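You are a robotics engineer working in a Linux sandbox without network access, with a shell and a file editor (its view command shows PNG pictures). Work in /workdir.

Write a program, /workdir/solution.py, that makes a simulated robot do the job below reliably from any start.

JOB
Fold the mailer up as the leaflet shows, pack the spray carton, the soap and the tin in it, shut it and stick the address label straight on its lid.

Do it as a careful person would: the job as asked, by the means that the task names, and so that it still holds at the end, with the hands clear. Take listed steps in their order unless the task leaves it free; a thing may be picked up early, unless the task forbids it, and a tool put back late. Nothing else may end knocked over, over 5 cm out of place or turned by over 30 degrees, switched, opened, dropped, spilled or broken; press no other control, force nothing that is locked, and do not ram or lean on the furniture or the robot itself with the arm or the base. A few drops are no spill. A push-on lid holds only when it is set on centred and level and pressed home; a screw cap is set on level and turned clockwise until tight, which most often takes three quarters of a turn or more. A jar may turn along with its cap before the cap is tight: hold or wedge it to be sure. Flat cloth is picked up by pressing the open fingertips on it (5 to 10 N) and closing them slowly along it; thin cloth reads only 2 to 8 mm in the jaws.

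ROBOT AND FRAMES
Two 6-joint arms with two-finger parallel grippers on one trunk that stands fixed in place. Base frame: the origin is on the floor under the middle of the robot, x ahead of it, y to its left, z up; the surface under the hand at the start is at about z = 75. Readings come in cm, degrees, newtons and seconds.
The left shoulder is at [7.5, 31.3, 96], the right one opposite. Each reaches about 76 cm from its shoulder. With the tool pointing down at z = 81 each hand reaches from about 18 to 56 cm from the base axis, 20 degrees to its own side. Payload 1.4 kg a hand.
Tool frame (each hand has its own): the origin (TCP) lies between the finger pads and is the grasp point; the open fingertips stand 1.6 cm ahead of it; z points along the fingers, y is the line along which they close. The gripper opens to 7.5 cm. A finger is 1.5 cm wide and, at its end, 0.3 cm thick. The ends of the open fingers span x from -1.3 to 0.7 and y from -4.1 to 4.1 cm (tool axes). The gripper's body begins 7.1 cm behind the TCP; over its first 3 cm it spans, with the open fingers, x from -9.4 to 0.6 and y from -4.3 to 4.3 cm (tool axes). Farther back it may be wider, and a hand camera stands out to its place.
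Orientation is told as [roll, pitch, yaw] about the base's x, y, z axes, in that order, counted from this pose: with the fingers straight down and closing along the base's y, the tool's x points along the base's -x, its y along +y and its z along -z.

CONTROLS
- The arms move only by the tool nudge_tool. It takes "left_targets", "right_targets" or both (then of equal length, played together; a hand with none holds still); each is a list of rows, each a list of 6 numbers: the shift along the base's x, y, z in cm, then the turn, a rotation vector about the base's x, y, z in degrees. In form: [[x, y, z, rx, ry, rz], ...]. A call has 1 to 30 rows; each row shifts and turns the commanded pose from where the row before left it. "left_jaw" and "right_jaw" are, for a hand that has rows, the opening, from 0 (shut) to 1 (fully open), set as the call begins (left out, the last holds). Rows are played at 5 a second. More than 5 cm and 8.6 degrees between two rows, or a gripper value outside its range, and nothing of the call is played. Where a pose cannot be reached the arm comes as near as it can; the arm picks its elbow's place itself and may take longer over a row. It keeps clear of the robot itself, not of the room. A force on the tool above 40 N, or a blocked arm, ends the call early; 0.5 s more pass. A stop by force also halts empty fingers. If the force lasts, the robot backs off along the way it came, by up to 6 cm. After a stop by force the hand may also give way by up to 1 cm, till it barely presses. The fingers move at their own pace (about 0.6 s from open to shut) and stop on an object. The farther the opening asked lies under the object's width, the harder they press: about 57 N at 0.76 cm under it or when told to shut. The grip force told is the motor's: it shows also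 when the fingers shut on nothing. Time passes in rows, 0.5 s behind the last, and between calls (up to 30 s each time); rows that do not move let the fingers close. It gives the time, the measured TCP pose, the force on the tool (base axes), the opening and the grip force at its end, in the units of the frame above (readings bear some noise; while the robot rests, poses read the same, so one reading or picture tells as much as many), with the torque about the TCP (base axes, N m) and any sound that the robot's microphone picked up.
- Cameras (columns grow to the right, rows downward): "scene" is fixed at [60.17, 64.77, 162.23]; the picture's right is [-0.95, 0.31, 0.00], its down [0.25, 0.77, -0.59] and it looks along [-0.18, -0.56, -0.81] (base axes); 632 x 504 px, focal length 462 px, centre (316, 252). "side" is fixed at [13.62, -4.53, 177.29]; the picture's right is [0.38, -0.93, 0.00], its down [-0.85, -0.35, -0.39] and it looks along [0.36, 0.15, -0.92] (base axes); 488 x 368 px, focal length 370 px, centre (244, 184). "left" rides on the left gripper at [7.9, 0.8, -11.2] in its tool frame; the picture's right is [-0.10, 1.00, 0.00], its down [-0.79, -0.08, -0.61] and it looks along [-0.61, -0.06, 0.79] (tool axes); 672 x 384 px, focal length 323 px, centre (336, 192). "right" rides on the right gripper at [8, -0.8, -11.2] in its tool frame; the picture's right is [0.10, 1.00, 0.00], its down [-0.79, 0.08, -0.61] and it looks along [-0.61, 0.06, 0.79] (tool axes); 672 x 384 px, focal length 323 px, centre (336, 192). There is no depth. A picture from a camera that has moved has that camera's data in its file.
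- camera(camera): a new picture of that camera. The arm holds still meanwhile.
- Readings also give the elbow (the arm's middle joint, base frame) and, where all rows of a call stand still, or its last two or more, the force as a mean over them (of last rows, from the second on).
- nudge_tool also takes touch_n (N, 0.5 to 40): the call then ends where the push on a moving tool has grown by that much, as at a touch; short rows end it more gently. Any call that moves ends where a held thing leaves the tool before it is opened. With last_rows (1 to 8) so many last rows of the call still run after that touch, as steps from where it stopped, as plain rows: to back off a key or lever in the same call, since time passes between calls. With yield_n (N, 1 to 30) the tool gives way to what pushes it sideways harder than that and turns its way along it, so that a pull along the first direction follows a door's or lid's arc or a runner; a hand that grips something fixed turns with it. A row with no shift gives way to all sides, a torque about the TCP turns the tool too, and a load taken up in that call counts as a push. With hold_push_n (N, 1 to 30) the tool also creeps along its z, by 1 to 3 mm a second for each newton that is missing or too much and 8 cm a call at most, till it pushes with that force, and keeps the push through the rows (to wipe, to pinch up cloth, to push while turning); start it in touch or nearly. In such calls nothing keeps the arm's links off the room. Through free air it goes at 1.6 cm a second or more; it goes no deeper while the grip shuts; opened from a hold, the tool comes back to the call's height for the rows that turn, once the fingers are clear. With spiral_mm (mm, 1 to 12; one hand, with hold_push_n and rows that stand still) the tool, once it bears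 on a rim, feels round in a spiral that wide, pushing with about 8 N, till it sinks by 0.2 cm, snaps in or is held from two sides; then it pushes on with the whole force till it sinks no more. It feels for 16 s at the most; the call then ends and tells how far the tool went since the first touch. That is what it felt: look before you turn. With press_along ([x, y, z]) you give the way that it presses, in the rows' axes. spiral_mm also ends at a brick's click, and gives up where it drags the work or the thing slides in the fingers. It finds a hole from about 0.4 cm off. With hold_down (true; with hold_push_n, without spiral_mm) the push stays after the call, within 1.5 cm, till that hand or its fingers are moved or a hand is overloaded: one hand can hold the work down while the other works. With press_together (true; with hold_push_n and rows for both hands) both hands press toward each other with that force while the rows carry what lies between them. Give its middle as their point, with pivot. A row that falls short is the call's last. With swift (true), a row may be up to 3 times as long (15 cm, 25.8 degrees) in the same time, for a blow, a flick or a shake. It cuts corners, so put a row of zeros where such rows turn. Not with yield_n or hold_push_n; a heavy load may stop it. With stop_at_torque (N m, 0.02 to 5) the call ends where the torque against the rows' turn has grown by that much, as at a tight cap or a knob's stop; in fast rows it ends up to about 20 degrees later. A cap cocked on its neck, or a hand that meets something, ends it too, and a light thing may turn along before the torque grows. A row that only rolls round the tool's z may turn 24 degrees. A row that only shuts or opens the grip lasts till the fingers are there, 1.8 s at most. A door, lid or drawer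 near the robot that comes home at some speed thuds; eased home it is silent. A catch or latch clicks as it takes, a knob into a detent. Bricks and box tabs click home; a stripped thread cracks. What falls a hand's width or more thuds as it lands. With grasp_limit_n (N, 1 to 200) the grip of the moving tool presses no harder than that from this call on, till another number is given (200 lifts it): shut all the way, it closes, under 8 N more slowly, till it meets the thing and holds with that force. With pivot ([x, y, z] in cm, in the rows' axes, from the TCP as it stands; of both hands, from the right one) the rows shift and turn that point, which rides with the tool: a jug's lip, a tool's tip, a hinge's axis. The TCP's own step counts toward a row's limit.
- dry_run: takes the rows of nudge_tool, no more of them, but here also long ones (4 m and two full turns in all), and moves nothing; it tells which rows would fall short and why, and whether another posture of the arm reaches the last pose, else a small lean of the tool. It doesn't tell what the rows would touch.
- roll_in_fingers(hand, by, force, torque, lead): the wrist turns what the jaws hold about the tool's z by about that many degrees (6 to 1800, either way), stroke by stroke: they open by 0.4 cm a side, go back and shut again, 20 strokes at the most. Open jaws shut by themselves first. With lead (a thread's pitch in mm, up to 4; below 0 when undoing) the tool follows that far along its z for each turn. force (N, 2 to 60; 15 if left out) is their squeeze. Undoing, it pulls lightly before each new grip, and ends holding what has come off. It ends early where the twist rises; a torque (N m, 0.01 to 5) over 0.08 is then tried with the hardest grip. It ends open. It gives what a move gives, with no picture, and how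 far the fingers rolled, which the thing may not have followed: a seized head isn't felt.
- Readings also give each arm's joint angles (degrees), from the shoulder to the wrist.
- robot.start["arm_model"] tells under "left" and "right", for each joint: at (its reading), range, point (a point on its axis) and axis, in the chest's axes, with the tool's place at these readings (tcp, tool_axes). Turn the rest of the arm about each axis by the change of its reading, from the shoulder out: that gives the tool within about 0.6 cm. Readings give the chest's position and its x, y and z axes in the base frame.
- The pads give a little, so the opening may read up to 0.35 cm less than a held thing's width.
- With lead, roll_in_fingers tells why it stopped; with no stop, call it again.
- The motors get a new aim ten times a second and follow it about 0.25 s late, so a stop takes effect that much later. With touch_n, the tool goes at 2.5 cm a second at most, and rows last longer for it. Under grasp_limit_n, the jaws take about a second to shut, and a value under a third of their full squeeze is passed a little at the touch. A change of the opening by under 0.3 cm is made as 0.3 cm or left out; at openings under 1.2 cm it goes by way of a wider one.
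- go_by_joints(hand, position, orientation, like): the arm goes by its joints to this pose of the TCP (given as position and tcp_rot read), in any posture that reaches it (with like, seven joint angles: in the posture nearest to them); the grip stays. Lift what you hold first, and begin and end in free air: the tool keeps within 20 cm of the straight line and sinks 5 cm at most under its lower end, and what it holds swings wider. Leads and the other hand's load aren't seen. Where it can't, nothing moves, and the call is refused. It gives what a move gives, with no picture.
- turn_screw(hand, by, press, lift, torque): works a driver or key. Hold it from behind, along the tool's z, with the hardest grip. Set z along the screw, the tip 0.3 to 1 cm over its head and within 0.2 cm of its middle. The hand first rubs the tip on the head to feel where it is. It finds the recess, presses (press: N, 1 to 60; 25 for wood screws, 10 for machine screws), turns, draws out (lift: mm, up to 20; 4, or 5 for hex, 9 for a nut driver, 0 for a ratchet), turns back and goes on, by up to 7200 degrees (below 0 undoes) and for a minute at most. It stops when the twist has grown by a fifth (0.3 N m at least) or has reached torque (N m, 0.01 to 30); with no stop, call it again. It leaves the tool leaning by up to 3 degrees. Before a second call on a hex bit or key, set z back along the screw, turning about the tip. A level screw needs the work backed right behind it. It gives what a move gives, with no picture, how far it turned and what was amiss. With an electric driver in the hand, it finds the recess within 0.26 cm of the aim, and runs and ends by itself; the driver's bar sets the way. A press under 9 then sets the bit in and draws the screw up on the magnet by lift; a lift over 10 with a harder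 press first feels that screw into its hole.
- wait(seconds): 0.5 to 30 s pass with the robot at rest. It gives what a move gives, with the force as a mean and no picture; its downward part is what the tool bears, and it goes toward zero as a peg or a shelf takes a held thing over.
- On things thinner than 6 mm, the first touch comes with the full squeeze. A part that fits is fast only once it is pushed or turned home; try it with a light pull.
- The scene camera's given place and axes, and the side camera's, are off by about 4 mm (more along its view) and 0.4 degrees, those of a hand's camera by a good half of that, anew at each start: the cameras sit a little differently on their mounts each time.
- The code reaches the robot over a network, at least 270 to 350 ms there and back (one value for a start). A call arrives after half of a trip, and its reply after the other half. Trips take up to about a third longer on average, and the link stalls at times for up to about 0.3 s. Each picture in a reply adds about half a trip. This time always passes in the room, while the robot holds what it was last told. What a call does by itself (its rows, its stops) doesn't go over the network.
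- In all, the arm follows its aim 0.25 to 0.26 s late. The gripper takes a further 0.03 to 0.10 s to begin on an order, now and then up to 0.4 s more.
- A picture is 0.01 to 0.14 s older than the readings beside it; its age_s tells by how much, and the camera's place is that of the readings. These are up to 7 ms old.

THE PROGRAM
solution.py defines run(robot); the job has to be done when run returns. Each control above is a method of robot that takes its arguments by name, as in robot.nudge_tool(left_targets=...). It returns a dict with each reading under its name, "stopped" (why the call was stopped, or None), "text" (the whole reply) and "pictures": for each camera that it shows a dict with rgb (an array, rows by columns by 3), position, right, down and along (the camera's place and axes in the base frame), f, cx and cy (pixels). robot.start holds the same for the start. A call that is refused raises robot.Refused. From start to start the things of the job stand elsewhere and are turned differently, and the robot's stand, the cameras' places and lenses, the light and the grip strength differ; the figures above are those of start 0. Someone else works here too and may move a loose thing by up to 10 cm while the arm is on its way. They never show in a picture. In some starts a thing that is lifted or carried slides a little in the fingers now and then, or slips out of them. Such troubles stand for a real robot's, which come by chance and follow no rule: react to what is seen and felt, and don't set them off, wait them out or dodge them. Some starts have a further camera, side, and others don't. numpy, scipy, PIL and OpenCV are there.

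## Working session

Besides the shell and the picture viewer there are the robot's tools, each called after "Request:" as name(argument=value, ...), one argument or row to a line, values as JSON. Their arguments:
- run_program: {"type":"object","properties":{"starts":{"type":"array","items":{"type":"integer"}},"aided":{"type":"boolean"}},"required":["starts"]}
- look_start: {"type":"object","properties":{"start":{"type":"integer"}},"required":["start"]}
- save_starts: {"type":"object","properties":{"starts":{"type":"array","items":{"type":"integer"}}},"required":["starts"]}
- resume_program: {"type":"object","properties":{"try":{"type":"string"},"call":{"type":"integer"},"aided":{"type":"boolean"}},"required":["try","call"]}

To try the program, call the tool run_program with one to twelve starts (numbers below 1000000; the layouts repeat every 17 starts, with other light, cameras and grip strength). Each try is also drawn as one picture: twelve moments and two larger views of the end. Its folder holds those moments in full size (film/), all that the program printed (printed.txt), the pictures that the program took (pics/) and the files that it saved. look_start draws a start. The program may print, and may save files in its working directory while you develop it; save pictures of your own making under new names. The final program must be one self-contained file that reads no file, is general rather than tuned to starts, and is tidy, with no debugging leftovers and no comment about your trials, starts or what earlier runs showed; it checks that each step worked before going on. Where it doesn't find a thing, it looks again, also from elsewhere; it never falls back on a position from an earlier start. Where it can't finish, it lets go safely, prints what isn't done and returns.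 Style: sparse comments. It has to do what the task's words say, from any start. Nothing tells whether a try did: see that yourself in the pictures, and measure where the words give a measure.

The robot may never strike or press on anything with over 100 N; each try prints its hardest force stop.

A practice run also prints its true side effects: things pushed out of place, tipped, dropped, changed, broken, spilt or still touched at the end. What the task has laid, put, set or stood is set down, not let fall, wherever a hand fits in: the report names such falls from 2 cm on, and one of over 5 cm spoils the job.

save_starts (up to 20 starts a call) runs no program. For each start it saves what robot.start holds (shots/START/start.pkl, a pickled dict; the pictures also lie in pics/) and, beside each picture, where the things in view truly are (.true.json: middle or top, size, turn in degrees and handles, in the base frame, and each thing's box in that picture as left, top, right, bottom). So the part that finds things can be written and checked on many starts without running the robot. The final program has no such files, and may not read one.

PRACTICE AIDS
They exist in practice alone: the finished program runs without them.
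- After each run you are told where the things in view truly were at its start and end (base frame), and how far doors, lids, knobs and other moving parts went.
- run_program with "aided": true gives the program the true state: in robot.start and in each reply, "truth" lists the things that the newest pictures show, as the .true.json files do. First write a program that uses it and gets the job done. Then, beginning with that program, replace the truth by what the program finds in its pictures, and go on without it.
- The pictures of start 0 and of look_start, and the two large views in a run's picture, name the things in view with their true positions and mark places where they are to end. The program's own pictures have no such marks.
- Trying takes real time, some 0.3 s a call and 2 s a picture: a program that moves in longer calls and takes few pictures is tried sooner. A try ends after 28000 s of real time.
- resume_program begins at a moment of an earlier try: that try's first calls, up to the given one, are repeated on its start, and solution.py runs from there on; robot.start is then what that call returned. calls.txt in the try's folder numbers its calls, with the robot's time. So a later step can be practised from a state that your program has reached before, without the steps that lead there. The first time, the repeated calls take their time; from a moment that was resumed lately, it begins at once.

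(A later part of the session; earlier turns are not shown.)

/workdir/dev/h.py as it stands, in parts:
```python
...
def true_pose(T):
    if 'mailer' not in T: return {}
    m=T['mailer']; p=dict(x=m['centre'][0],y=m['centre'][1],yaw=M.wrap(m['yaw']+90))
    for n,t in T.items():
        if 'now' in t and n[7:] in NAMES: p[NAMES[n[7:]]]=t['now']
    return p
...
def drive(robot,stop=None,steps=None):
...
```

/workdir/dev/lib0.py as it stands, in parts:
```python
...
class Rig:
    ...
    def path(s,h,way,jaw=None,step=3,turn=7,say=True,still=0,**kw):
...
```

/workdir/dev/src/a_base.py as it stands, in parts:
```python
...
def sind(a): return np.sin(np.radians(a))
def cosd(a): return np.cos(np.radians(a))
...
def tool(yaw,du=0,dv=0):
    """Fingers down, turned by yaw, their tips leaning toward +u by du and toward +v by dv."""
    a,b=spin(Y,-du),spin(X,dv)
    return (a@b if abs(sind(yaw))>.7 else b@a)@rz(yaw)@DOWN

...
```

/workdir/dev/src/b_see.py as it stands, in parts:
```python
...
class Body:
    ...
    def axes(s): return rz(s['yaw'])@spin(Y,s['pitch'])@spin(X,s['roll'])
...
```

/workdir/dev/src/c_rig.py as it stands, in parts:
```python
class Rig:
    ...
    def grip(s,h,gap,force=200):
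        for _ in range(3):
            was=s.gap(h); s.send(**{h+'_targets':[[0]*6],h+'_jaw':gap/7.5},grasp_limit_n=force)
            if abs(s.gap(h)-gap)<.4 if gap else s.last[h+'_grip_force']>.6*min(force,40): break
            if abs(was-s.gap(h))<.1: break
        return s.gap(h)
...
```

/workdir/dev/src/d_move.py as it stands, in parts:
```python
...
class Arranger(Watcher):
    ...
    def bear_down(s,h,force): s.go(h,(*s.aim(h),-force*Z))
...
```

```bash
cd /workdir; cat dev/src/d_look.py dev/src/d_move.py
```

```text
def hand_points(p,R,gap):
    share=np.linspace(0,1,7)[:,None,None,None]
    return p+np.vstack([(part[:,None]*share+part*(1-share)).reshape(-1,3) for part in hand_parts(gap)])@R.T
def distance(points,blocks):
    """The least distance of points from blocks, each given by its axes, middle and half sizes."""
    return min([np.linalg.norm(np.maximum(np.abs((points-c)@R)-half,0),axis=-1).min() for R,c,half in blocks],default=99.)
def blocks_of(body):
    if isinstance(body,Mailer):
        return [(R,t+R@(corners.max(0)+corners.min(0))/2,np.ptp(corners,axis=0)/2+.15*Z) for corners,R,t,_ in body.faces()]
    R,c=body.axes(),body.origin(); half=vec(*body.size)/2
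    if isinstance(body,Label): return [(R,c+R@vec(4.3,0,3.75),vec(6,5.9,3.8)),(R,c+7.4*Z,vec(4,3,.2))]
    return [(R,c+half[2]*Z,half)]
def reaching(side,p,yaw=0,least=5):
    """A hand pointing down at p, leaning back toward its shoulder as far as the distance asks."""
    out=vec(p[0]-6,p[1]-30*side,0); lean=np.interp(norm(out)+.5*max(p[2]-TABLE-8,0),[30,45,56,65],[least,max(least,9),27,46])
    return spin(unit(np.cross(out,Z)),lean)@tool(yaw)

class Watcher(Rig):
    """Keeps track of the mailer and of the other things on the table."""
    def survey(s):
        """Find the flat mailer, calibrate arms and cameras on its outline, then find all else."""
        spread=dict(x=3,y=3,yaw=8); s.firm=set()
        for _ in range(3):
            s.frame(0,0,0)
            s.play({HAND[side]:[(vec(25,5+24*side,19),tool(-20*side))] for side in SIDES},jaw=0,step=4,turn=8)
            views=s.look(*s.fixed,*s.arms)
            mailer=fit(search(Mailer(x=38.,y=5.),views,21,54,3),views,spread,(4,3,2,1.5,1,.6,.4),True)
            x,y=np.clip(mailer['x'],32,42),np.clip(mailer['y'],-8,16)
            for u,v,z,yaw,du,out in ((31-x,None,20,0,15,0),(3,22,15,-85,0,15),(7,15,13,-35,20,25),(-2,15,13,60,10,25),(-4,10,12,0,25,10)):
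                s.play({HAND[side]:[(vec(x+u,y+v*side if v else 38*side,z),tool(yaw*side,du,-out*side))] for side in SIDES},step=4,turn=8)
                views+=s.look(*s.arms)
            mailer=fit(mailer,views,spread,(2.5,2,1.5,1,.6,.4,.3),True)
            if mailer.support[1]>.85: break
            for bias in s.bias.values(): bias[:]=0
        else: raise Failed('the flat mailer was not found')
        for arm in s.arms.values(): arm.goal=arm.fk(arm.q)[:2]
        s.adopt(mailer); s.things={}
        for kind in GOODS+(Label,): s.find(kind,views)
        s.measure_table(Plan(views,0))
    def adopt(s,mailer): s.mailer=mailer; s.frame(mailer['x'],mailer['y'],mailer['yaw'])
    def measure_table(s,plan):
        """Mark the table's top, and find its front edge and the foot of the leaflet that stands at its back."""
        known=Plan.raster(sum(map(blocks_of,[s.mailer,*s.things.values()]),[]),1.5)
        bare=plan.seen&(known==0); warm=warmth(plan.rgb); middle=np.s_[50:100,70:210]
        wood=np.where(bare,np.sign(warm-.5*np.median(warm[middle][bare[middle]])),0)
        front=np.cumsum(wood[:70,70:210].sum(1)).argmin()
        back=int(np.median(np.cumsum(cv2.blur((wood+known)[100:145,120:170],(11,1)),0).argmax(0)))+100
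        s.edge,s.foot=plan.CORNER[0]+plan.CELL*vec(front,back)
        s.table=cv2.medianBlur(np.uint8((wood>0)|(known>0)),13); s.table[:front]=s.table[back:]=0
    def find(s,kind,views,near=None):
        """Find a thing in the pictures; failing that, look for it from elsewhere."""
        for x,y in ((31,38),(42,28),(30,16),(40,44),(30,-16),(31,-38),(None,None)):
            plan=Plan(views,kind.size[2]); options=[plan.spot(kind)]+([plan.spot(kind,near)] if near is not None else [])
            for thing,likeness in options[::-1]:
                if likeness<.4: continue
                thing=fit(thing,views,dict(x=1,y=1,yaw=10),(1,.7,.5,.3,.3))
                if thing.support[0]>25 and thing.support[1]>.5: s.things[kind]=thing; return thing
            if x is None: raise Failed(f'the {kind.name} was not found')
            side=kind.side*int(np.sign(y)); h=HAND[side]; p=vec(x,kind.side*y,TABLE+20)
            s.go(h,(s.aim(h)[0]*[1,1,0]+18*Z,None),(s.local(p),s.axes.T@reaching(side,p,0,12)),step=4,turn=8)
            views=views[-4:]+s.look(h,*s.fixed)
    def locate(s,expected={},hands=HAND.values()):
        """Measure the mailer's place and creases, and move the frame to it.

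        expected gives the creases that were just worked: an angle, or the least, likeliest and greatest.
        """
        views=s.look(*s.fixed,*hands); guess=s.mailer.posed({k:np.median(a) for k,a in expected.items()})
        spread=dict(x=1.5,y=1.5,yaw=5); spread.update({k:1 if k in s.firm else 10 if k in expected else 4 for k in guess.pose if k in CUT})
        def agreement(mailer): return sum(v.agreement(mailer) for v in views)
        def refine(mailer):
            for v in views: v.error[:]=0; v.place()
            mailer=fit(mailer,views,spread); spans={k:a for k,a in expected.items() if np.ndim(a)}
            for k,(least,likely,greatest) in spans.items():
                angles=[mailer[k],*np.arange(least,greatest+1,6.)]
                mailer=max((mailer.posed({k:a}) for a in angles),key=lambda m:agreement(m)-.03*abs(m[k]-likely))
            return fit(mailer,views,spread,(.8,.5,.3)) if spans else mailer
        mailer=refine(guess)
        if mailer.support[1]<.7: mailer=max(mailer,refine(search(guess,views,12,22.5)),key=agreement)
        s.adopt(mailer)
        return mailer
    def park(s,*sides):
        """Lift hands clear, to where their cameras overlook the mailer."""
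        ways={}
        for side in sides or SIDES:
            p=s.aim(HAND[side])[0]; spot=s.origin+vec(-6,22*side,18); spot[0]=np.clip(spot[0],25,36)
            ways[HAND[side]]=[vec(*p[:2],max(p[2],12)),(s.local(spot),s.axes.T@reaching(side,spot,-15*side))]
        s.play(ways,step=4,turn=8)
    def obstacles(s,*but):
        leaning=spin(Y,30); leaflet=(leaning,vec(s.foot,10,TABLE)+leaning@vec(5,0,15),vec(5,30,20))
        shelf=(np.eye(3),vec(0,0,TABLE),vec(15.5,70,11.5))
        return [leaflet,shelf]+[b for body in (s.mailer,*s.things.values()) if type(body) not in but for b in blocks_of(body)]
    def room(s,h,p,R,gap,blocks):
        """How far a hand would stay from the blocks in a pose of the base frame; below zero if it cannot get there."""
        try: s.arms[h].solve(p,R)
        except Unreachable: return -1.
        return distance(hand_points(p,R,gap),blocks)
# What the work sweeps through, as (least u, greatest u, greatest |v|): at the height of the goods, and of the label feeder.
FLAT_LOW,FLAT_HIGH=((-13,30,15),(-6,14,24.5),(-2,4,27),(6,11,19)),((-8,10,29),(10,18,23),(18,30,15))
ROLL_LOW,ROLL_HIGH=((-18,7,19),(-6,6,24.5),(-3,1,28.5)),((-16,4,37),(4,8,25))
WORK_X=41.5
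SHUTTING=(41,1)
def zone(at,spans): return [(np.eye(3),vec(at[0]+(a+b)/2,at[1],TABLE),vec((b-a)/2,v,9)) for a,b,v in spans]

class Arranger(Watcher):
    """Slides the mailer and the goods to where both hands can work on them."""
    def hover(s,h,*way,**options): return s.go(h,*way,step=3.5,turn=8,free=True,**options)
    def press(s,h,p,R,force):
        s.hover(h,(p-10*R[:,2],R),p+1.4*Z,jaw=0); s.go(h,p,(p,None,-force*Z),step=.7)
    def withdraw(s,h,by=9):
        p,R=s.aim(h); s.go(h,p,p-R[:,2]*by)
    def bear_down(s,h,force): s.go(h,(*s.aim(h),-force*Z))
    def travel(s,h,p,R,gap,blocks,vias=([],),load=0,**options):
        """Go to a pose of the base frame by the first of some ways that keeps the hand and its load clear."""
        def room(way):
            poses=s.arms[h].plan([(p,R,ZERO) for p,R in way],3,15); ring=circle(load)
            rooms=[min(s.room(h,p,R,gap,blocks),distance(p+ring,blocks) if load else 9) for p,R,_ in poses]
            return min(*rooms,1.5)+np.minimum(rooms,1.5).mean()/10
        start,turned=s.arms[h].goal; middle=rotmat(rotvec(R@turned.T)/2)@turned; ways=[]
        for via in vias:
            for style,ending in ((R,1),(middle,1),(tool(0,10),1),(tool(0,10),2),(turned,1)):
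                ways.append([(at,turned if norm((at-start)[:2])<1 else style if len(via)-k>=ending else R) for k,at in enumerate(via)]+[(p,R)])
        best=(-9,)
        for way in ways:
            best=max(best,(room(way),way),key=lambda option:option[0])
            if best[0]>1.6: break
        return s.hover(h,*[(s.local(p),s.axes.T@R) for p,R in best[1]],**options)
    def roundabout(s,h,p):
        """Ways to a place: straight, or wide of the box."""
        side=1 if h=='left' else -1; start=s.arms[h].goal[0]; up=vec(*start[:2],max(start[2],TABLE+12.5))
        return [[up]]+[[up,s.mailer.origin()+vec(u,v*side,13)] for u,v in ((-3,24),(5,29),(-8,20),(5,36))]
    def choose_places(s):
        """Choose where the flaps are creased and where the side walls are rolled, with the hands clear of the feeder."""
        feeder=Plan.raster(blocks_of(s.things[Label]),1.5)
        def beside(x,spans,ys): return x,min(ys,key=lambda y:(feeder&Plan.raster(zone((x,y),spans))).sum())
        s.creasing=beside(np.clip(s.foot-30.5,33,max(35.5,s.edge+9)),FLAT_HIGH,range(3,13))
        s.rolling=beside(WORK_X,ROLL_HIGH,range(s.creasing[1],19))
        s.packing=WORK_X,min(s.rolling[1],10); s.swept=zone(s.creasing,FLAT_LOW)+zone(s.packing,ROLL_LOW+((0,12,19),))
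        s.swept+=zone((WORK_X,s.creasing[1]),ROLL_LOW[:2])+zone(s.rolling,ROLL_LOW[:2])
        for t in np.linspace(0,1,6): s.swept+=blocks_of(s.dragged(t))
    def dragged(s,t):
        """The mailer part of the way to where it is creased; it keeps to the left, away from the feeder."""
        x,y=s.creasing[0]-s.mailer['x'],s.creasing[1]-s.mailer['y']
        return s.mailer.posed(dict(x=s.mailer['x']+x*t,y=s.mailer['y']+y*(min(2*t,1) if y>0 else t),yaw=s.mailer['yaw']*(1-t)))
    def berth(s,thing,slack=0):
        """The nearest place in a straight line at which a thing is out of the way and easy to pick up."""
        others=[b for kind in GOODS if kind is not type(thing) and kind in s.things for b in blocks_of(s.things[kind])]
        feeder=Plan.raster(blocks_of(s.things[Label]),2); x,y=Plan.GRID; here=thing.origin()
        solid=Plan.raster(others)|feeder; reach=np.hypot(x-6,y-30*thing.side); edges=Plan.leeway(thing,1-s.table)
        margin=np.min([Plan.leeway(thing,solid)-3,Plan.leeway(thing,Plan.raster(s.swept))-1,edges-1,51-reach,x-29,y*thing.side-5],0)
        if margin[tuple(Plan.cell(here))]>-slack: return None
        passage=np.minimum(Plan.leeway(thing,solid|Plan.raster(blocks_of(s.mailer))),edges+1)
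        cost=np.hypot(x-here[0],y-here[1])-12*np.minimum(margin,1.5); least=min(passage[tuple(Plan.cell(here))]-.4,.7)
        for k in cost.argsort(None)[:3000]:
            goal=vec(x.flat[k],y.flat[k],TABLE)
            if passage[tuple(Plan.cell(np.linspace(here,goal,40)).T)].min()>=least: return goal if norm(goal-here)>1.5 else None
    def approach(s,kind,pose,gap):
        """Hover over a thing and measure it anew, till it is found where it was expected."""
        h=HAND[kind.side]; s.frame(0,0,0)
        for _ in range(4):
            was=s.things[kind]; p,R=pose(was); p=s.world(p+vec(0,0,12.5-p[2])-3*R[:,2]*[1,1,0])
            s.travel(h,p,R,gap,s.obstacles(),s.roundabout(h,p),jaw=gap,grasp_limit_n=200)
            thing=s.find(kind,s.look(h),was.origin())
            if norm(thing.origin()-was.origin())>2: continue
            p,R=pose(thing); s.hover(h,(p+4.5*Z,R)); was,thing=thing,s.find(kind,s.look(h),thing.origin())
            if norm(thing.origin()-was.origin())<1.5: return thing
        raise Failed(f'the {kind.name} would not stay put')
    def slide(s,kind,slack=0):
        """Slide one of the goods to its berth under the fingertips."""
        h=HAND[kind.side]
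        def on_top(at): return vec(*at[:2],kind.size[2]),reaching(kind.side,at,heading(at-vec(6,30*kind.side,0)),4)
        for _ in range(3):
            if s.berth(s.things[kind],slack) is None: break
            thing=s.approach(kind,lambda thing:on_top(thing.origin()),2); goal=s.berth(thing,slack); slack=max(slack,.5)
            if goal is None: break
            here=thing.origin(); p,R=on_top(here); push=3*unit(goal-here)-6*Z
            s.go(h,(p+1.2*Z,R),p,(p,R,-6*Z),step=.8)
            s.go(h,*[(*on_top(at),push) for at in np.linspace(here,goal,5)[1:]],step=1,turn=3,still=1)
            s.go(h,s.aim(h),s.aim(h)[0]+6*Z); s.find(kind,s.look(h),goal)
        s.go(h,s.aim(h)[0]*[1,1,0]+max(s.aim(h)[0][2],13)*Z); s.adopt(s.mailer)
    def clear_table(s):
        s.choose_places()
        for _ in range(2):
            for kind in GOODS:
                if s.berth(s.things[kind],.5) is not None: s.slide(kind)
    def drag(s):
        """Slide the flat mailer under two fingertips."""
        def at(side,t,push=0):
            def spot(t): m=s.dragged(t); return m.origin()+m.axes()@vec(u,13*side,.3)
            return s.local(spot(t)),s.axes.T@reaching(side,spot(t),0,3),push*(.55*s.axes.T@unit(spot(t)-spot(t-.01))-Z)
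        for attempt in range(7):
            u=8.5 if s.mailer['x']-13*abs(sind(s.mailer['yaw']))<30 else 0
            s.play({HAND[side]:[(at(side,0)[0]+z*Z,at(side,0)[1]) for z in (12,6)] for side in SIDES},jaw=0,step=3.5,turn=8,free=True)
            was=s.origin; s.locate()
            if norm(s.origin-was)>1.5: continue
            if norm(s.origin[:2]-s.creasing)<1.2+.2*attempt and abs(s.mailer['yaw'])<3+.5*attempt: return s.park()
            s.play({HAND[side]:[at(side,0)[0]+1.3*Z,at(side,0),(*at(side,0)[:2],-8*Z)] for side in SIDES},step=.9)
            s.play({HAND[side]:[at(side,t,8) for t in np.linspace(0,1,9)[1:]] for side in SIDES},step=1,turn=3,still=1)
            s.play({HAND[side]:[at(side,1),at(side,1)[0]+4*Z] for side in SIDES}); s.adopt(s.dragged(1))
        raise Failed('the mailer would not slide')
```

```bash
cd /workdir; cat dev/src/e_pack.py dev/src/f_shut.py dev/src/g_label.py; cat dev/o.py; ls dev runs | head -150
```

```text
# For each of the goods: its place in the box, the hand's lean along it, and the hand's turn as it lets go.
STOWAGE={Carton:(vec(3,3,1.25),10,tool(-90,17,-10)),Tin:(vec(-1.7,2.6,.75),20,tool(0,20)),Soap:(vec(-.3,-5.5,1.25),26,tool(0,26,-13))}

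class Packer(Folder):
    """Lays the goods in the open box."""
    def grasp(s,thing):
        """The pose across a thing that comes closest to the lean it is stowed with and leaves the hand room."""
        h,kind=HAND[thing.side],type(thing); p=thing.origin()+.45*Z; out=heading(p-vec(6,30*thing.side,0)); blocks=s.obstacles(kind)
        yaws=out+vec(0,-35,35,-70,70) if kind is Tin else thing['yaw']+vec(0,180)
        options=[(.04*less+.05*extra+.003*abs(wrap(yaw-out)),spin(rz(out)@Y,-extra)@rz(yaw)@tool(0,STOWAGE[kind][1]-less))
                 for yaw in yaws for less in (0,8,16) for extra in (0,6,12,18)]
        best=(-9,)
        for cost,R in sorted(options,key=lambda option:option[0]):
            if 1.5-cost<best[0]: break
            room=min(1.5,*[s.room(h,at,R,7.5,blocks) for at in (p,p+5*Z,p+12*Z-3*R[:,2]*[1,1,0])])
            best=max(best,(room-cost-3*(room<.1),R),key=lambda option:option[0])
        return p-TABLE*Z,best[1]
    def holds(s,kind): return abs(s.gap(HAND[kind.side])-kind.size[1])<.7
    def pick(s,kind):
        h=HAND[kind.side]; thing=s.approach(kind,s.grasp,7.5); p,R=s.grasp(thing)
        s.go(h,(p+2.5*Z,R),p,step=1.2); s.grip(h,0,20); s.go(h,p+3.3*Z,step=1.2); s.adopt(s.mailer)
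        return s.holds(kind)
    def stow(s,kind):
        h,side=HAND[kind.side],kind.side; p,_,R=STOWAGE[kind]; over=s.world(vec(p[0]-1,p[1],11.5)); start=s.arms[h].goal[0]
        ways=[[s.world(vec(-2,v*side,z)) for z in (3.8,11.5)] for v in (20,25)]
        ways+=[[s.world(vec(7,28*side,3.8))]+ways[0]]+[way+[s.world(vec(-3,16*side,12))] for way in s.roundabout(h,over)]
        s.travel(h,over,s.axes@R,kind.size[1],s.obstacles(kind),ways,kind.size[0]/2)
        if not s.holds(kind): return False
        s.locate(); s.go(h,(p+vec(-.3,0,7),R),p+2*Z,step=2,free=True); s.go(h,p-.2*Z,step=.5,still=1); held=s.holds(kind)
        s.grip(h,kind.size[1]+.7); s.go(h,p+3*Z,p+vec(-.5,0,9),vec(-3,p[1]+3*side,13),step=2)
        return held
    def lies_inside(s,kind):
        h=HAND[kind.side]; s.hover(h,s.aim(h)[0]*[1,1,0]+13*Z,(vec(-4,12*kind.side,13),tool(0,15)),(vec(-2,2*kind.side,11),tool(0,25)),jaw=7.5)
        thing,likeness=Plan(s.look(h,*s.fixed),kind.size[2]+.3).spot(kind,s.origin,9,TEAL); s.likeness=likeness,s.local(thing.origin())
        return likeness>.45
    def pack(s,kind):
        for _ in range(5):
            s.slide(kind,2); packed=s.pick(kind) and (s.stow(kind) or s.lies_inside(kind))
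            if packed: del s.things[kind]
            s.park(kind.side)
            if packed: return
            s.find(kind,s.look(*s.fixed,HAND[kind.side]),s.things[kind].origin())
        raise Failed(f'the {kind.name} could not be packed')
def on_lid(lid,tuck,along,v,off=.2):
    """A point off the outside of the lid (along below 0) or of its tuck flap, counted from the crease between them."""
    corner=vec(5.64,v,7.04)+spin(Y,-lid)@Z*10.97
    return corner+spin(Y,-lid-(tuck if along>0 else 0))@vec(off,0,along)

class Closer(Packer):
    """Folds the lid's flaps and shuts it."""
    def hold_lid(s,side):
        h=HAND[side]; R=tool(-90*side,0,-52*side); p=vec(5.64,3.4*side,16.8)
        s.hover(h,(vec(3,20*side,19),R),vec(5.64,11*side,19.5),jaw=5); s.go(h,vec(5.64,6*side,18.7),p,step=1.5,free=True)
        s.grip(h,0); s.bear_down(h,6)
    def leave_lid(s,side):
        h=HAND[side]; s.go(h,s.aim(h)); s.grip(h,4.7); s.go(h,vec(5.64,6*side,18.7),vec(5.64,11*side,19.5),vec(7,19*side,19))
    def fold_wing(s,side):
        """Sweep a wing round with one finger and squeeze it toward the lid, which the other hand holds."""
        h,other=HAND[side],HAND[-side]; R=tool(-90*side,0,-55*side); r=4.2
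        def finger(angle,gap=4.7,share=1,radius=r):
            Q=rz(side*angle); force=Q@X*-share*torque(max(angle,0),10)/radius*vec(angle<90,1,0)
            return vec(5.64,8.7*side,13.6)+Q@vec(.2,radius*side,0)+X*gap/2,R,force
        s.hover(h,finger(-12,radius=10),finger(-20),jaw=4.7)
        s.go(h,*[finger(a) for a in (0,20,40,60,80,100,115)],step=.8,still=1,brace=other)
        for a in (138,163):
            gap=r*sind(a)-.2*cosd(a)+.15; s.go(h,finger(a,gap),jaw=gap,step=.6,still=1,brace=other)
        s.go(h,finger(163,7.5,0)[0]-X*(7.5-gap),jaw=7.5,step=1,brace=other,still=1)
        s.go(h,s.aim(h)[0]+9*side*Y,vec(3,18*side,18)); s.mailer.pose['wing',side]=87
    def fold_wings(s):
        s.hold_lid(-1); s.locate(); s.fold_wing(1); s.locate(); s.hold_lid(1); s.leave_lid(-1); s.locate(); s.fold_wing(-1); s.leave_lid(1)
        s.park(); s.locate({('wing',side):(0,87,105) for side in SIDES})
    def crease_tuck(s):
        """Pinch the tuck flap and turn it down, bending the lid back, while the other hand holds the front wall."""
        h,other='right','left'; spot=vec(-5.64,5.5,5.6)
        def pinch(lid,tuck,share=1,back=0):
            R=tool(90,lid+tuck,40); force=(torque(tuck,16.6)+torque(-lid,17.4))/11*share
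            return on_lid(lid,tuck,4.5,-2,0)-R[:,2]*back,R,spin(Y,-lid)@X*force
        s.hover(other,(vec(-5,17,15),tool(-90,0,-45)),spot+vec(0,2,5),jaw=4); s.go(other,spot,step=1.5,free=True); s.grip(other,0); s.bear_down(other,8)
        s.locate(); s.hover(h,(vec(3,-17,22),pinch(0,15)[1]),pinch(0,4,0,6),jaw=4.5); s.go(h,pinch(0,0),step=1.5); s.grip(h,0)
        s.go(h,*[pinch(0,a) for a in range(10,71,10)],turn=5,still=1,brace=other)
        for a in (15,30,45): s.go(h,pinch(7-a,71+a),pinch(-a,78+a),step=.7,still=1,brace=other)
        s.wait(15)
        s.go(h,*[pinch(*step) for step in ((-32,108,.6),(-18,92,.3),(-5,76,0),(5,71,-.2))],step=.8,turn=5,still=1,brace=other)
        s.grip(h,3); s.go(h,pinch(3,71,0,4),(vec(-3,-6,24),tool(90,35,25)))
        s.go(other,s.aim(other)); s.grip(other,3.5); s.go(other,spot+vec(0,1,4),vec(-5,17,13))
        s.park(1); s.locate({'lid':(-30,-12,12),'tuck':(0,74,96)})
    def shut(s):
        """Bring the lid down with the tuck flap drawn in between the right hand's fingers, then press it home with the left."""
        h,other,v='right','left',-4
        def finger(lid,tuck,gap,du=0,down=0):
            R=tool(90,du,35); force=spin(Y,-lid)@X*-torque(lid+12,17.4)/7*(gap<5)-down*Z
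            return on_lid(lid,tuck,4.2,v)-R[:,1]*gap/2,R,force
        def above(du,gap,off):
            R=tool(90,du,35); return on_lid(66,0,-3.5,v,off)+R[:,1]*gap/2,R
        def pressing(lid,force=0,off=.2): return on_lid(lid,0,-3,6,off),tool(-90,0,-35),spin(Y,-lid)@X*-force
        p,R,_=finger(s.mailer['lid'],s.mailer['tuck'],5.6,5); s.hover(h,(p+2.5*Z,R),p+Z,jaw=5.6)
        for lid,tuck,down in ((-5,82,1),(3,92,2),(12,103,3)): s.go(h,finger(lid,tuck,5.6,0,down),step=.7,still=1)
        s.go(h,finger(22,120,4.4,0,1),jaw=4.4,step=.6,still=1)
        s.go(h,*[finger(lid,120,4.4,lid-25,1) for lid in (30,40,50,57,66)],step=.6,turn=3,still=1)
        s.locate({'lid':68,'tuck':112},[other])
        s.hover(other,pressing(66,0,5),pressing(66,0,1.5),jaw=0); s.go(other,pressing(68,3),step=.5,still=1)
        s.go(h,above(5,5,.7),jaw=5,turn=4,still=1); s.go(h,above(0,6,5),(vec(-3,-20,15),tool(70,0,35)),jaw=6)
        for lid,force in ((77,4),(86,5),(90,10),(90,18)): s.go(other,pressing(lid,force),step=.5,still=1)
        s.wait(15); s.go(other,pressing(90),pressing(90,0,6))
        s.mailer.pose['tuck']=88; s.park(); s.locate({'lid':(42,90,90)})
LABEL_V,LID_TOP,PINCH=-1.9,7.2,2.7

class Labeller(Closer):
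    """Peels the label off its feeder and sticks it on the lid."""
    def label_grasp(s,label):
        """How the right hand can pinch the label's free end, and then lay it on the lid: its turn to the label, roll and lean."""
        R,blocks=label.axes(),s.obstacles(Label); p=label.origin()+R@vec(-PINCH,0,7.5); best=(-9,)
        for turn,roll,du in ((turn,roll,du) for du in (62,48) for turn in (0,-20,20,-35,35,-50) for roll in (90,-90)):
            taking,laying=R@rz(turn)@tool(roll,du),s.axes@rz(turn)@tool(roll,68)
            poses=[(p+R@d,taking) for d in (ZERO,vec(-4,0,3),vec(1.3,0,6))]+[(s.world(vec(u,LABEL_V,z)),laying) for u,z in ((-PINCH,12),(-6,9))]
            room=min(1.5,*[s.room('right',p,R,3,blocks[:2] if k>2 else blocks) for k,(p,R) in enumerate(poses)])
            best=max(best,(room-abs(turn)/100-(62-du)/30-.2*(roll<0),turn,roll,du))
        if best[0]<-.5: raise Failed('the label is out of reach')
        return best[1:]
    def take_label(s):
        h='right'; label=s.things[Label]; p=label.origin()+label.axes()@vec(-5,0,15); p[0]=max(p[0],29)
        s.travel(h,p,reaching(-1,p,label['yaw'],15),7.5,s.obstacles(),s.roundabout(h,p),jaw=7.5)
        label=s.find(Label,s.look(h),label.origin()); turn,roll,du=s.label_grasp(label); s.label_hold=turn,roll
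        R=label.axes()@rz(turn)@tool(roll,du); p=label.origin()+label.axes()@vec(-4-PINCH,0,10.5)
        s.travel(h,p,R,3,s.obstacles(),[[],[p+4*Z],[p+vec(3,0,7)]],jaw=3)
        label=s.find(Label,s.look(h),label.origin()); s.frame(label['x'],label['y'],label['yaw'])
        s.hover(h,(vec(-2.5-PINCH,0,7.5),rz(turn)@tool(roll,du))); s.go(h,vec(-PINCH,0,7.5),step=1,free=True); s.grip(h,0,20)
        s.go(h,vec(.4-PINCH,0,9.5),step=.5); s.go(h,vec(1.3-PINCH,0,12),vec(1.3-PINCH,0,13.5),step=.7); s.adopt(s.mailer)
    def stick_label(s):
        """Lay the label on the lid, hold its far end down, slide the fingers off it and press it on all over."""
        h,other='right','left'; turn,roll=s.label_hold; R=rz(turn)@tool(roll,68)
        def at(u,z=0,v=0): return vec(u,LABEL_V+v,LID_TOP+z)
        p=s.world(at(-PINCH,5)); s.travel(h,p,s.axes@R,0,s.obstacles(Label),[[],[s.world(at(0,7,-12))]])
        s.hover(other,(vec(1,12,17),tool(-90,0,-25)),jaw=7.5); s.locate()
        s.hover(h,(at(-2.5,3),R)); s.go(h,at(-2.5,2),at(-2.65,1),at(-PINCH,.4),step=.4); s.look(other)
        s.hover(other,(at(2.3,5,3),tool(-90,0,-35)),at(2.3,1.5),jaw=0); s.go(other,at(2.3),(at(2.3),None,-8*Z),step=.5,still=2)
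        s.go(h,at(-PINCH,.9),jaw=1,still=2,grasp_limit_n=200); s.go(h,at(-4,.9),step=.3); s.go(h,at(-6.5,1.5),step=.6)
        s.go(h,(vec(-4,-14,16),tool(roll/2,10,30)),step=3,turn=8); s.look(h)
        for u in (2.3,0,-2.6):
            s.go(other,s.aim(other)[0],s.aim(other)[0]+1.5*Z,at(u,1.5),jaw=0,step=1); s.go(other,at(u),(at(u),None,-8*Z),step=.6,still=2)
        s.withdraw(other,7); s.park(); s.look(*s.arms)
"""o.py RUN [START] [from:to call] [v|l] : summary of a run's logs"""
import sys,glob,re
a=sys.argv[1:]; run=a.pop(0); mode=a.pop() if a and a[-1] in('v','l','s') else ''; lo,hi=0,9999
if a and ':' in a[-1]: x,y=a.pop().split(':'); lo,hi=int(x or 0),int(y or 9999)
for d in sorted(glob.glob(f'/workdir/runs/{int(run):03d}_start'+(a[0] if a else '*'))):
    print('###',d.split('/')[-1]); n=0; last=''
    for l in open(d+'/o.txt'):
        m=re.search(r'(?:^#|@|call |!! )(\d+)',l); n=int(m[1]) if m else n
        if not lo<=n<=hi: continue
        if l[0]=='#' and (mode!='v' or l.rstrip().endswith('|') and 0): continue
        if l.startswith('  @') and mode not in('v','l'): continue
        if l.startswith(' !!'):
            l=re.sub(r"hand out of reach, approached as far as the arm can: row \d+ |; the commanded pose.*|\(the readings.*|the arm would |the force on the tool passed its ",'',l).replace('"','').replace("'",'')
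            k=re.sub(r'[\d.]+','',l)
            if k==last and mode!='v': continue
            last=k
        if mode=='s' and not re.match('== (EXC|end)',l): continue
        print(re.sub(r' +',' ',l.rstrip()).replace('[ ','[').replace(' ]',']').replace('. ',' ').replace('.]',']').replace('-0 ','0 ').replace('0.','.').replace(' .',' .') if 0 else re.sub(r'\.(?=[ \]])','',re.sub(r' +',' ',l.rstrip())).replace('[ ','[').replace(' ]',']'))
dev:
__pycache__
calib.py
dry.py
dry2.py
e1.py
e10.py
e11.py
e12.py
e13.py
e14.py
e15.py
e2.py
e3.py
e4.py
e5.py
e6.py
e7.py
e8.py
e9.py
errmodel.py
h.py
job.py
job_old.py
kin.py
lay.py
lib0.py
lib1.py
lib2.py
model.py
mont.py
o.py
o.sh
reach.py
rect.py
src

runs:
002_start0
003_start16
004_start16
004_start8
005_start2
006_start16
007_start16
008_start16
009_start16
010_start3
011_start3
012_start8
013_start3
014_start3
015_start3
016_start3
017_start3
018_start3
019_start3
020_start3
021_start3
022_start3
023_start3
024_start16
024_start3
025_start16
025_start3
026_start3
027_start3
028_start3
029_start3
030_start3
031_start3
032_start3
033_start3
034_start3
035_start3
036_start3
037_start3
038_start3
039_start3
040_start3
041_start3
042_start3
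043_start3
044_start3
045_start3
046_start3
047_start3
048_start3
049_start3
050_start3
051_start3
052_start3
053_start3
054_start3
055_start3
056_start3
057_start3
058_start3
059_start3
060_start3
061_start3
062_start3
063_start3
064_start3
065_start3
066_start3
067_start3
068_start3
069_start3
070_start3
071_start3
072_start3
073_start3
074_start3
075_start3
076_start3
077_start3
078_start3
079_start3
080_start3
081_start3
082_start19
082_start22
082_start23
082_start27
082_start30
082_start33
083_start19
083_start23
083_start27
083_start33
084_start18
084_start20
084_start22
084_start28
085_start18
085_start20
085_start22
085_start28
086_start35
086_start37
086_start39
086_start45
087_start35
088_start52
088_start54
088_start56
088_start62
089_start56
090_start56
```

```bash
cd /workdir; grep -n "def " dev/job.py | head -80; sed -n '/def roll/,/def pack/p' dev/job.py | head -120; ls runs | tail -3
```

```text
4:def now(g,k,d=0): return g.T[k]['now'] if k in g.T else d
5:def torque(a,length,rest=None):
7:def park(g,*sides,z=18):
9:def press(g,h,p,R,F=18,jaw=0,z=10):
11:def leave(g,h,d=7):
13:def place(g,target,V=14):
19:    def at(s,t):
26:    def __init__(s,u,v,L,length):
28:    def at(s,a,r,tilt,along=0,across=0,off=0,down=0):
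31:    def lift(s,g,P=8.5):
42:    def push(s,a,r): return torque(a,s.length)/r
43:def flaps(g,sg):
58:def ear_pose(sg,a,F=O,back=0,e=97,du=None):
61:def grip_ear(g,sg,a,force,du=None):
65:def ear_force(a,T,down):
68:def back_wall(g,sg):
75:def front_wall(g,sg):
77:    def pad(p,du,out,F=O,G=G): R=tool(90*sg,du,sg*out); return A(*p)+R[:,1]*G/2*-sg,R,F
88:    def P(a,r,out,du,f=1,along=0):
96:def on_wall(sg,n,v,r=4.3,F=O,out=30):
98:def hold_base(g,sg,u=1.5,v=5):
102:def front_ear(g,sg):
104:    def P(n,v,G=5.4,r=4.3,F=O): return on_wall(sg,n-G/2,v,r,F,34)
109:def let_go(g,sg,ear=True):
112:def panel(a1,a2,a3,s):
115:def roll(g,sg):
117:    def P(vz,out,G=0,F=(0,0),U=-.5,du=25):
119:    def E(a,out,deep=2): return P(panel(*a,6.6)+A(.6,0)-deep*A(sd(out-14),cd(out-14)),out)
120:    def top(z,F=0,G=0): return P((9.5 if not G else 10.1-G,z),0,G,(0,-F),3,45)
130:def seat(g,sg):
132:    def top(z,down=0,out=0): return A(3,sg*9.5,z),tool(0,45),A(0,sg*out,-down)
133:    def show():
144:def unbar(g,sg):
146:def settle(g,target):
152:def off_wall(g,sg):
154:def test_roll(g,sg):
156:def front(g,sg):
159:def on_ear(sg,a,du,down=0,back=0):
161:def take_ear(g,sg,a,du,force=40):
164:def back_up(g,sg):
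170:def shove(g,sg,x):
173:def bars(g,sg):
176:    def P(u,z,F=O): return A(u,-sg*4,z-.45),R,F
184:def pack(g,name):
196:def hold_lid(g,sg):
199:def drop_lid(g,sg):
201:def wing(g,sg,r=4.2):
203:    def P(a,G=4.7,k=1,r=r):
211:def on_lid(lid,tuck,s,v,off=.2):
214:def hold_front(g,sg):
217:def drop_front(g,sg):
219:def crease_tuck(g,sg,back=45):
221:    def P(lid,tuck,k=1,off=0):
230:def shut(g,sg,r=4.2,T=120):
232:    def P(lid,t,G,du=0,F=0):
234:    def pressing(lid,F=0,off=.2): return on_lid(lid,0,-3,-6*sg,off),tool(sg*90,0,sg*35),spin(Y,-lid)@X*-F
242:    def top(du,G,off): R=tool(-sg*90,du,-sg*35); return on_lid(66,0,-3.5,v,off)-R[:,1]*sg*G/2,R
246:def eye(g,h,target,direction,dist,yaw=0):
250:def take_label(g,rel=0,du=62,side=1):
257:def stick(g,rel=0,du=68,side=1):
259:    def show(): t=g.T['address label']; g.say('   label',g.B.T@(A(*t['centre'])-g.c),t['yaw']-g.T['mailer']['yaw'],t['tilt'],t['size'])
267:def stages(g,L):
def roll(g,sg):
    h,o=H[sg],H[-sg]
    def P(vz,out,G=0,F=(0,0),U=-.5,du=25):
        R=tool(0,du,-sg*out); return A(U,sg*vz[0],vz[1])+R[:,1]*sg*G/2,R,A(0,sg*F[0],F[1])
    def E(a,out,deep=2): return P(panel(*a,6.6)+A(.6,0)-deep*A(sd(out-14),cd(out-14)),out)
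    def top(z,F=0,G=0): return P((9.5 if not G else 10.1-G,z),0,G,(0,-F),3,45)
    g.go(h,P((26,9),30),P((26,1.2),38),jaw=0,step=3,turn=8,free=True,say=False)
    g.go(h,P((23.2,.7),38),E((13,6,22),38),E((30,12,26),32),P(panel(45,16,30,4.7),25),P(panel(60,25,32,4.7),20),step=1.2)
    g.go(h,P(panel(68,14,52,4.9),20,7.5),jaw=7.5,step=.6,grasp_limit_n=200)
    g.go(h,P((6,9.6),17,7.5,(-1,-1)),P((4.7,7.6),15,7.5,(0,-2)),step=1)
    g.go(h,P((4.9,5.6),8,5.8,(0,-2)),jaw=5.8,step=.5)
    g.go(h,P((5.6,4.4),3,4.6,(0,-2)),jaw=4.6,step=.5)
    g.go(h,top(3.6,1,3.8),jaw=3.8,step=.8,turn=5)
    g.go(h,top(3.2),jaw=0,step=.3,grasp_limit_n=7,still=3); g.grip(h,0,7); g.heard=''
    seat(g,sg)
def seat(g,sg):
    h=H[sg]; g.arm[h].touch=A(.5,0,-8.7); g.heard=''
    def top(z,down=0,out=0): return A(3,sg*9.5,z),tool(0,45),A(0,sg*out,-down)
    def show():
        a=[now(g,S[sg]+k) for k in('owa','wto','iwa')]; g.say('    ',a,panel(*a,7)-.2*A(cd(sum(a)-90),sd(sum(a)-90)),now(g,'fwa'),now(g,'bwa'),g.last[h+'_grip_force'])
    g.go(h,top(1.8,3),step=.5,still=1); z=g.tip(h)[2]
    for i in range(4):
        g.go(h,top(z,2),still=1); g.grip(h,0); show()
        g.go(h,top(z,20,4),still=1); F=np.clip(20+27-g.last[h+'_wrist_force'][2],15,32); g.go(h,top(z,F,4),still=1)
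        for j in range(3):
            home='click' in g.heard; g.grip(h,1.3); show(); g.grip(h,0); show()
            if home: break
        if 'click' in g.heard: break
    g.grip(h,1.3); g.go(h,top(z,8)); g.grip(h,0,30); g.arm[h].touch=O
def unbar(g,sg):
    o=H[-sg]; p,R=g.aim(o); g.go(o,p,p+A(-.3,0,1.5),p+A(-4,0,4),(A(-6,-sg*10,14),tool(-sg*70,10,sg*35)),(A(-7,-sg*15,15),tool(0,20,sg*30)),step=3,turn=8,say=False); g.reframe()
def settle(g,target):
    g.reframe(); a0=np.degrees(np.arctan2(g.B[1,0],g.B[0,0])); d=g.B.T@(A(*target,75)-g.c); P={s:g.tip(H[s]) for s in H}
    g.play({H[s]:[(rz(-a0*t)@P[s]+d*t,rz(-a0*t)@tool(0,45),-2*Z) for t in(0,.25,.5,.75,1)] for s in H},step=1,turn=3,still=1)
    c,B=g.c+g.B@d,np.eye(3); g.c,g.B=c,B
    g.play({H[s]:[g.aim(H[s])[0]] for s in H},jaw=2.6,still=2,grasp_limit_n=200)
    g.play({H[s]:[g.aim(H[s])[0]+A(-2,0,3),(g.aim(H[s])[0]+A(-4,0,8),tool(0,35)),(A(-5,s*14,13),tool(0,20))] for s in H}); g.reframe()
def off_wall(g,sg):
    h=H[sg]; p,R=g.aim(h); g.go(h,p+.5*Z,say=False); g.grip(h,3.5); g.go(h,(p+A(-2.5,0,7),tool(0,35)),(p+A(-7,sg*3,11),tool(0,20)))
def test_roll(g,sg):
    g.reframe(); hold_base(g,-sg,0,7); roll(g,sg); leave(g,H[-sg],10); park(g,1,-1)
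def front(g,sg):
    front_wall(g,sg); front_ear(g,sg); g.go(H[sg],(g.aim(H[sg])[0],None,-10*Z)); let_go(g,-sg)
    front_ear(g,-sg); g.go(H[-sg],(g.aim(H[-sg])[0],None,-10*Z)); let_go(g,sg); g.reframe(); hold_base(g,sg,1,5); let_go(g,-sg); leave(g,H[sg],10); g.look(H[sg]); park(g,1,-1)
def on_ear(sg,a,du,down=0,back=0):
    R=tool(0,du); return A(5.64,sg*9.4,.15)+spin(Y,-a)@A(4.4,0,3.2)-R[:,2]*back,R,-down*Z
def take_ear(g,sg,a,du,force=40):
    h=H[sg]; g.go(h,on_ear(sg,a,du+3,back=8),on_ear(sg,a,du+1,back=3),jaw=4,step=4,turn=8,free=True,say=False)
    g.go(h,on_ear(sg,a,du),free=True,step=1.5); return g.grip(h,0,force)
def back_up(g,sg):
    h,o=H[sg],H[-sg]; g.reframe()
    take_ear(g,-sg,0,2); g.go(o,*[on_ear(-sg,a,a+2,4) for a in(10,20,30,40,50)],turn=5,still=1)
    g.reframe(); g.state.update(bwa=48); take_ear(g,sg,48,6)
    g.grip(o,4); g.go(o,on_ear(-sg,50,50,back=4),(A(-3,-sg*14,14),tool(0,30,sg*10)),say=False)
    g.go(h,*[on_ear(sg,a,a-42,F) for a,F in((58,4),(70,5),(82,7),(90,10),(96,12))],turn=5,still=1); g.reframe()
def shove(g,sg,x):
    h=H[sg]; p,R=g.aim(h); d=g.B.T@A(x-g.c[0],0,0)
    g.go(h,(p,R,-5*Z),(p+d,R,-5*Z+2*unit(d)),(p+d,R,-12*Z),step=.7,still=1); g.reframe()
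def bars(g,sg):
    h,o=H[sg],H[-sg]; g.state.update(bwa=90)
    R=tool(-sg*90,0,sg*45)
    def P(u,z,F=O): return A(u,-sg*4,z-.45),R,F
    g.go(o,(A(-7,-sg*15,15),tool(0,20,sg*30)),(A(-5,-sg*10,14),tool(-sg*70,10,sg*35)),jaw=5.6,step=3,turn=8,say=False)
    a=now(g,'fwa'); g.reframe(); c=-5.64+2.6*sd(a)-6.56*cd(a); z=.15+6.56*sd(a)+2.6*cd(a); u=c+2.9
    g.go(o,P(u,11),P(u,z+1.2),step=3,turn=8,free=True)
    g.go(o,P(u,z+.1),P(u,z,A(1,0,-4)),P(u+.8,z-.1,A(3,0,-6)),P(-.3,6.7,A(2,0,-10)),P(-.4,6.7,-22*Z),step=.4,still=1); g.state.update(fwa=90)
    p=g.aim(h)[0]; g.go(h,p,step=.7); g.grip(h,3); g.go(h,p+A(-2,0,5),(p+A(-2,sg*7,9),tool(0,20,-sg*20))); g.look(o)
    g.go(o,P(-.5,6.7,A(-2.5,0,-20)),jaw=6.8,still=2); g.reframe(); g.state.update(fwa=86,bwa=86)
ITEMS={'spray carton':(1,3.4,(3,3),10,17),'tin':(1,4.6,(-1.7,2.6),20,0),'soap':(-1,4.6,(-.3,-5.5),26,13)}
def pack(g,name):
089_start56
090_start56
091_start56
```

```bash
cd /workdir; python3 dev/o.py 88 52 s; python3 dev/o.py 88 52 v | sed -n '/roll_wall -1/,$p' | head -70; python3 dev/o.py 91 v | head -60
```

```text
### 088_start52
== end call 280 t 502 real 598 | front=89 lfear=92 rbear=90 rfear=90 rinn=87 rout=90 rtop=93 @37.2,2.9,-9
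== roll_wall -1 call 259 t 461 | back=19 front=87 lid=5 rbear=87 @37.7,3.1,-10
#260 L10 r [-0.5 -26 1.2] e [0.2 0.1 0.3] F [0 1 3] g 0.0 | @=(37.6, 3.1, -10, 0) lfear=103
#261 L145 r [-0.5 -11.4 11.1] e [-0.2 -0.2 -0.2] F [-2 -4 0] g 0.0 | rinn=38 rout=61 rtop=13
#262 L146 r [-0.5 -12.8 9.6] e [0.2 0.1 0.3] F [1 2 0] g 7.46 | rinn=29 rout=81 rtop=8
#263 L147 r [-0.5 -8.3 6.6] e [0.1 -0.4 -0.3] F [-1 -5 3] g 7.46 | rbear=90 rinn=42 rout=91 rtop=52
#264 L148 r [-0.5 -7.8 5.2] e [-0.1 0.3 -0.1] F [-1 -2 2] g 5.78 | rinn=40 rtop=73
#265 L148 r [-0.5 -7.9 4.3] e [-0.1 0.6 0.1] F [0 -1 4] g 4.58 | @=(37.6, 3.2, -10, 0) front=88 rfear=101 rinn=47 rout=90 rtop=80
#266 L149 r [3 -8.2 3.6] e [-1 0.7 -0.3] F [-1 0 4] g 3.79 | @=(38.1, 3.4, -7, 0) lfear=105 rfear=90 rinn=46 rout=89 rtop=98
#267 L150 r [3 -9.5 3.2] e [-0.2 1.3 0.5] F [0 3 0] g 1.95 | @=(38.3, 3.5, -5, 0) lfear=106 rfear=89 rinn=73 rtop=91
#268 grip r 1.95 5.1
#269 L157 r [3 -9.5 1.8] e [-0.1 1.3 1.4] F [-7 -1 13] g 2.0 |
#270 L159 r [3 -9.5 3.2] e [-0.1 1.3 0.2] F [-2 1 -3] g 2.0 | @=(38.2, 3.5, -6, 0) lfear=105 rinn=74
#271 grip r 0.86 55.1 @=(38.1, 3.5, -6, 0) back=20 lfear=104 rfear=90 rinn=109 rout=90 rtop=71
#272 L159 r [3 -9.5 3.2] e [-0.8 0.6 -0.2] F [-1 5 16] g 0.86 |
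 !! 273 ["right hand out of reach, approached as far as the arm can: row 4 (row 4: the arm would meet the robot's body; short by 1.0 cm and 2.0 degrees)"]
#273 L160 r [2.1 -9.1 2.8] e [0 0 0] F [-3 5 23] g 0.85 |
 !! 274 ['heard: click, click']
#274 grip r 1.33 3.8 @=(37.3, 2.9, -9, 0) front=89 lfear=93 lout=0 rbear=89 rinn=86 rtop=94
#275 grip r 0.86 55.2 @=(37.2, 2.9, -9, 0) rbear=90 rinn=87
#276 grip r 1.38 6.7
#277 grip r 0.86 55.3 rinn=88 rtop=93
#278 grip r 1.42 9.1 lfear=92
#279 L165 r [3 -9.5 3.2] e [-2.1 -0.8 -2.7] F [-6 7 23] g 1.38 |
#280 grip r 0.9 32.3 rinn=87
== end call 280 t 502 real 598 | front=89 lfear=92 rbear=90 rfear=90 rinn=87 rout=90 rtop=93 @37.2,2.9,-9
### 091_start56
== test call 284 t 474 | back=91 front=91 lbear=91 lfear=105 linn=18 rbear=90 rfear=90 rinn=119 rout=90 rtop=61 @41.0,18.1,1
#285 L0 r [3 -9.2 3.2] e [-0.5 -0.1 -0] F [0 -2 2] g 0.9 | @=(41.0, 18.1, 1, 0) back=91 front=91 lbear=91 lfear=105 lid=-1 linn=18 ltop=1 rbear=90 rfear=90 rinn=119 rout=90 rtop=61
 [90.4, 60.6, 119.0] tab [9.19 0.38] tip [2.52 -9.31 3.18] rot [-0 1 0] M [0.09 0.15 0.06] 5.3
#286 grip r 1.32 1.9 rinn=115 rtop=59
 [90.2, 59.0, 115.4] tab [8.56 0.43] tip [2.6 -9.06 3.24] rot [-0 1 0] M [0.08 0.05 0.05] 1.9
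#287 L0 r [3 -9.2 2.6] e [-0.4 0.2 0.5] F [-1 -2 3] g 1.32 | rinn=116
 [90.2, 58.6, 115.9] tab [8.58 0.43] tip [2.62 -9 3.11] rot [-1 0 0] M [-0.01 0.09 0.09] 1.3
#288 L0 r [3 -9.2 2] e [-0.2 0.2 0.8] F [-1 -2 3] g 1.32 | rinn=117 rtop=58
 [90.3, 57.6, 117.1] tab [8.61 0.44] tip [2.81 -9 2.83] rot [-1 -0 -0] M [-0.02 0.08 0.01] 1.8
#289 L0 r [3 -9.2 1.6] e [0 0.2 0.8] F [1 -1 3] g 1.32 | rinn=118 rtop=57
 [90.3, 57.0, 118.2] tab [8.67 0.44] tip [3 -9.06 2.45] rot [-1 -1 -0] M [0.01 0.05 0] 1.5
#290 L0 r [3 -9.2 1.2] e [0 0.2 1.1] F [-2 -1 5] g 1.32 |
 [90.3, 56.7, 118.5] tab [8.67 0.44] tip [3.02 -9.01 2.27] rot [-1 -1 -0] M [0.02 0.2 0.07] 1.9
#291 L0 r [3 -9.2 2.3] e [-0.1 0.3 -0] F [3 4 5] g 1.32 |
 [90.3, 56.9, 118.5] tab [8.7 0.44] tip [2.89 -8.92 2.25] rot [-1 -1 -0] M [0 0.23 -0.03] 0.4
#292 L0 r [3 -9.2 2.3] e [-0.2 0.1 -0.3] F [3 4 13] g 1.32 | rinn=116 rtop=60
 [90.1, 59.6, 116.0] tab [8.71 0.41] tip [2.81 -9.12 1.97] rot [-1 -1 -0] M [-0.18 0.9 -0.22] 0.5
#293 grip r 0.9 5.8 rinn=115 rtop=65
 [90.2, 64.9, 114.9] tab [9.19 0.34] tip [2.72 -9.19 1.92] rot [-1 -1 -0] M [-0.1 0.67 -0.08] 5.8
#294 L0 r [3 -9.2 2.3] e [-0.2 -0.3 -0.4] F [2 5 14] g 0.9 |
 [90.2, 65.2, 114.7] tab [9.2 0.33] tip [2.79 -9.53 1.89] rot [-1 -1 -0] M [0.04 0.66 -0.03] 5.5
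#295 L0 r [3 -9.2 2.3] e [-0.2 -0.3 -1.1] F [-7 -3 27] g 0.96 | rinn=112 rtop=68
 [90.1, 68.3, 111.7] tab [9.2 0.3] tip [2.76 -9.58 1.22] rot [-3 -0 -0] M [0.42 1.25 0.08] 5.6
#296 grip r 1.65 4.6 @=(41.1, 18.1, 1, 0) rinn=100 rtop=73
 [89.5, 72.8, 100.3] tab [8.34 0.31] tip [2.8 -9.33 1.4] rot [-3 -1 0] M [0.13 1.65 -0.18] 4.6
#297 grip r 1.65 5.2
 [89.5, 72.8, 100.4] tab [8.35 0.31] tip [2.8 -9.33 1.4] rot [-3 -1 0] M [0.14 1.66 -0.16] 5.2
#298 grip r 1.65 5.6
 [89.5, 72.7, 100.4] tab [8.34 0.32] tip [2.8 -9.33 1.4] rot [-3 -1 0] M [0.13 1.65 -0.14] 5.6
#299 grip r 1.65 4.9
 [89.5, 72.7, 100.5] tab [8.35 0.31] tip [2.81 -9.33 1.4] rot [-3 -1 0] M [0.14 1.6 -0.14] 4.9
== end call 299 t 496 real 31 | rinn=100 rtop=73 @41.1,18.1,1
```

```bash
cd /workdir; cat > solution.py <<'E'
import sys,glob; sys.path.insert(0,'/workdir/dev'); import h
from main import *
BASE=92
def show(g,side=-1,tag=''):
    hd=HAND[side]; p=h.true_pose(g.robot.T); a=[p[k,side] for k in('outer','top','inner')]
    d=lambda t:vec(cosd(t),sind(t)); tab=vec(9.83,.15)+6.9*d(a[0])+.68*d(a[0]+a[1])+7*d(sum(a))
    g.robot.say('>>',tag,a,'tab',tab,'f/b',p['front'],p['back'],'tip',np.round(g.tip(hd),1),'F',np.round(g.axes.T@g.last[hd+'_wrist_force']),'gap',g.gap(hd),g.last[hd+'_grip_force'],'bar',round(g.tip('left')[2],2),g.heard[-12:])
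def test(g,side=-1):
    k=int(sorted(glob.glob('/workdir/runs/*'))[-1].split('/')[-1][:3]); import os; g.robot.say('>>',k,os.getcwd()); k-=BASE
    hd=HAND[side]; arm=g.arms[hd]; arm.contact=vec(.5,0,-8.7); g.heard=''
    def at(z,down=0,out=0,du=45): return vec(3,9.4*side,z),tool(0,du),vec(0,out*side,-down)
    g.go(hd,at(1.8,3),step=.5,still=1); z=g.tip(hd)[2]
    g.go(hd,at(z,20,2),still=1); show(g,tag='20')
    if k%2==0:
        for F in(12,8,4,0): g.bear_down('left',F); show(g,tag=f'bar{F}')
        g.go('left',g.aim('left')[0]+1.5*Z); show(g,tag='off')
    g.go(hd,at(z,26,2),still=1); show(g,tag='26')
    for i in range(2):
        for gap in (1.2,): g.grip(hd,gap); show(g,tag='open')
        g.grip(hd,0,200 if i else 3); show(g,tag='shut')
    g.grip(hd,1.2); show(g,tag='open')
def run(robot): h.drive(robot,steps=[(test,)])
E
```

```text
(no output)
```

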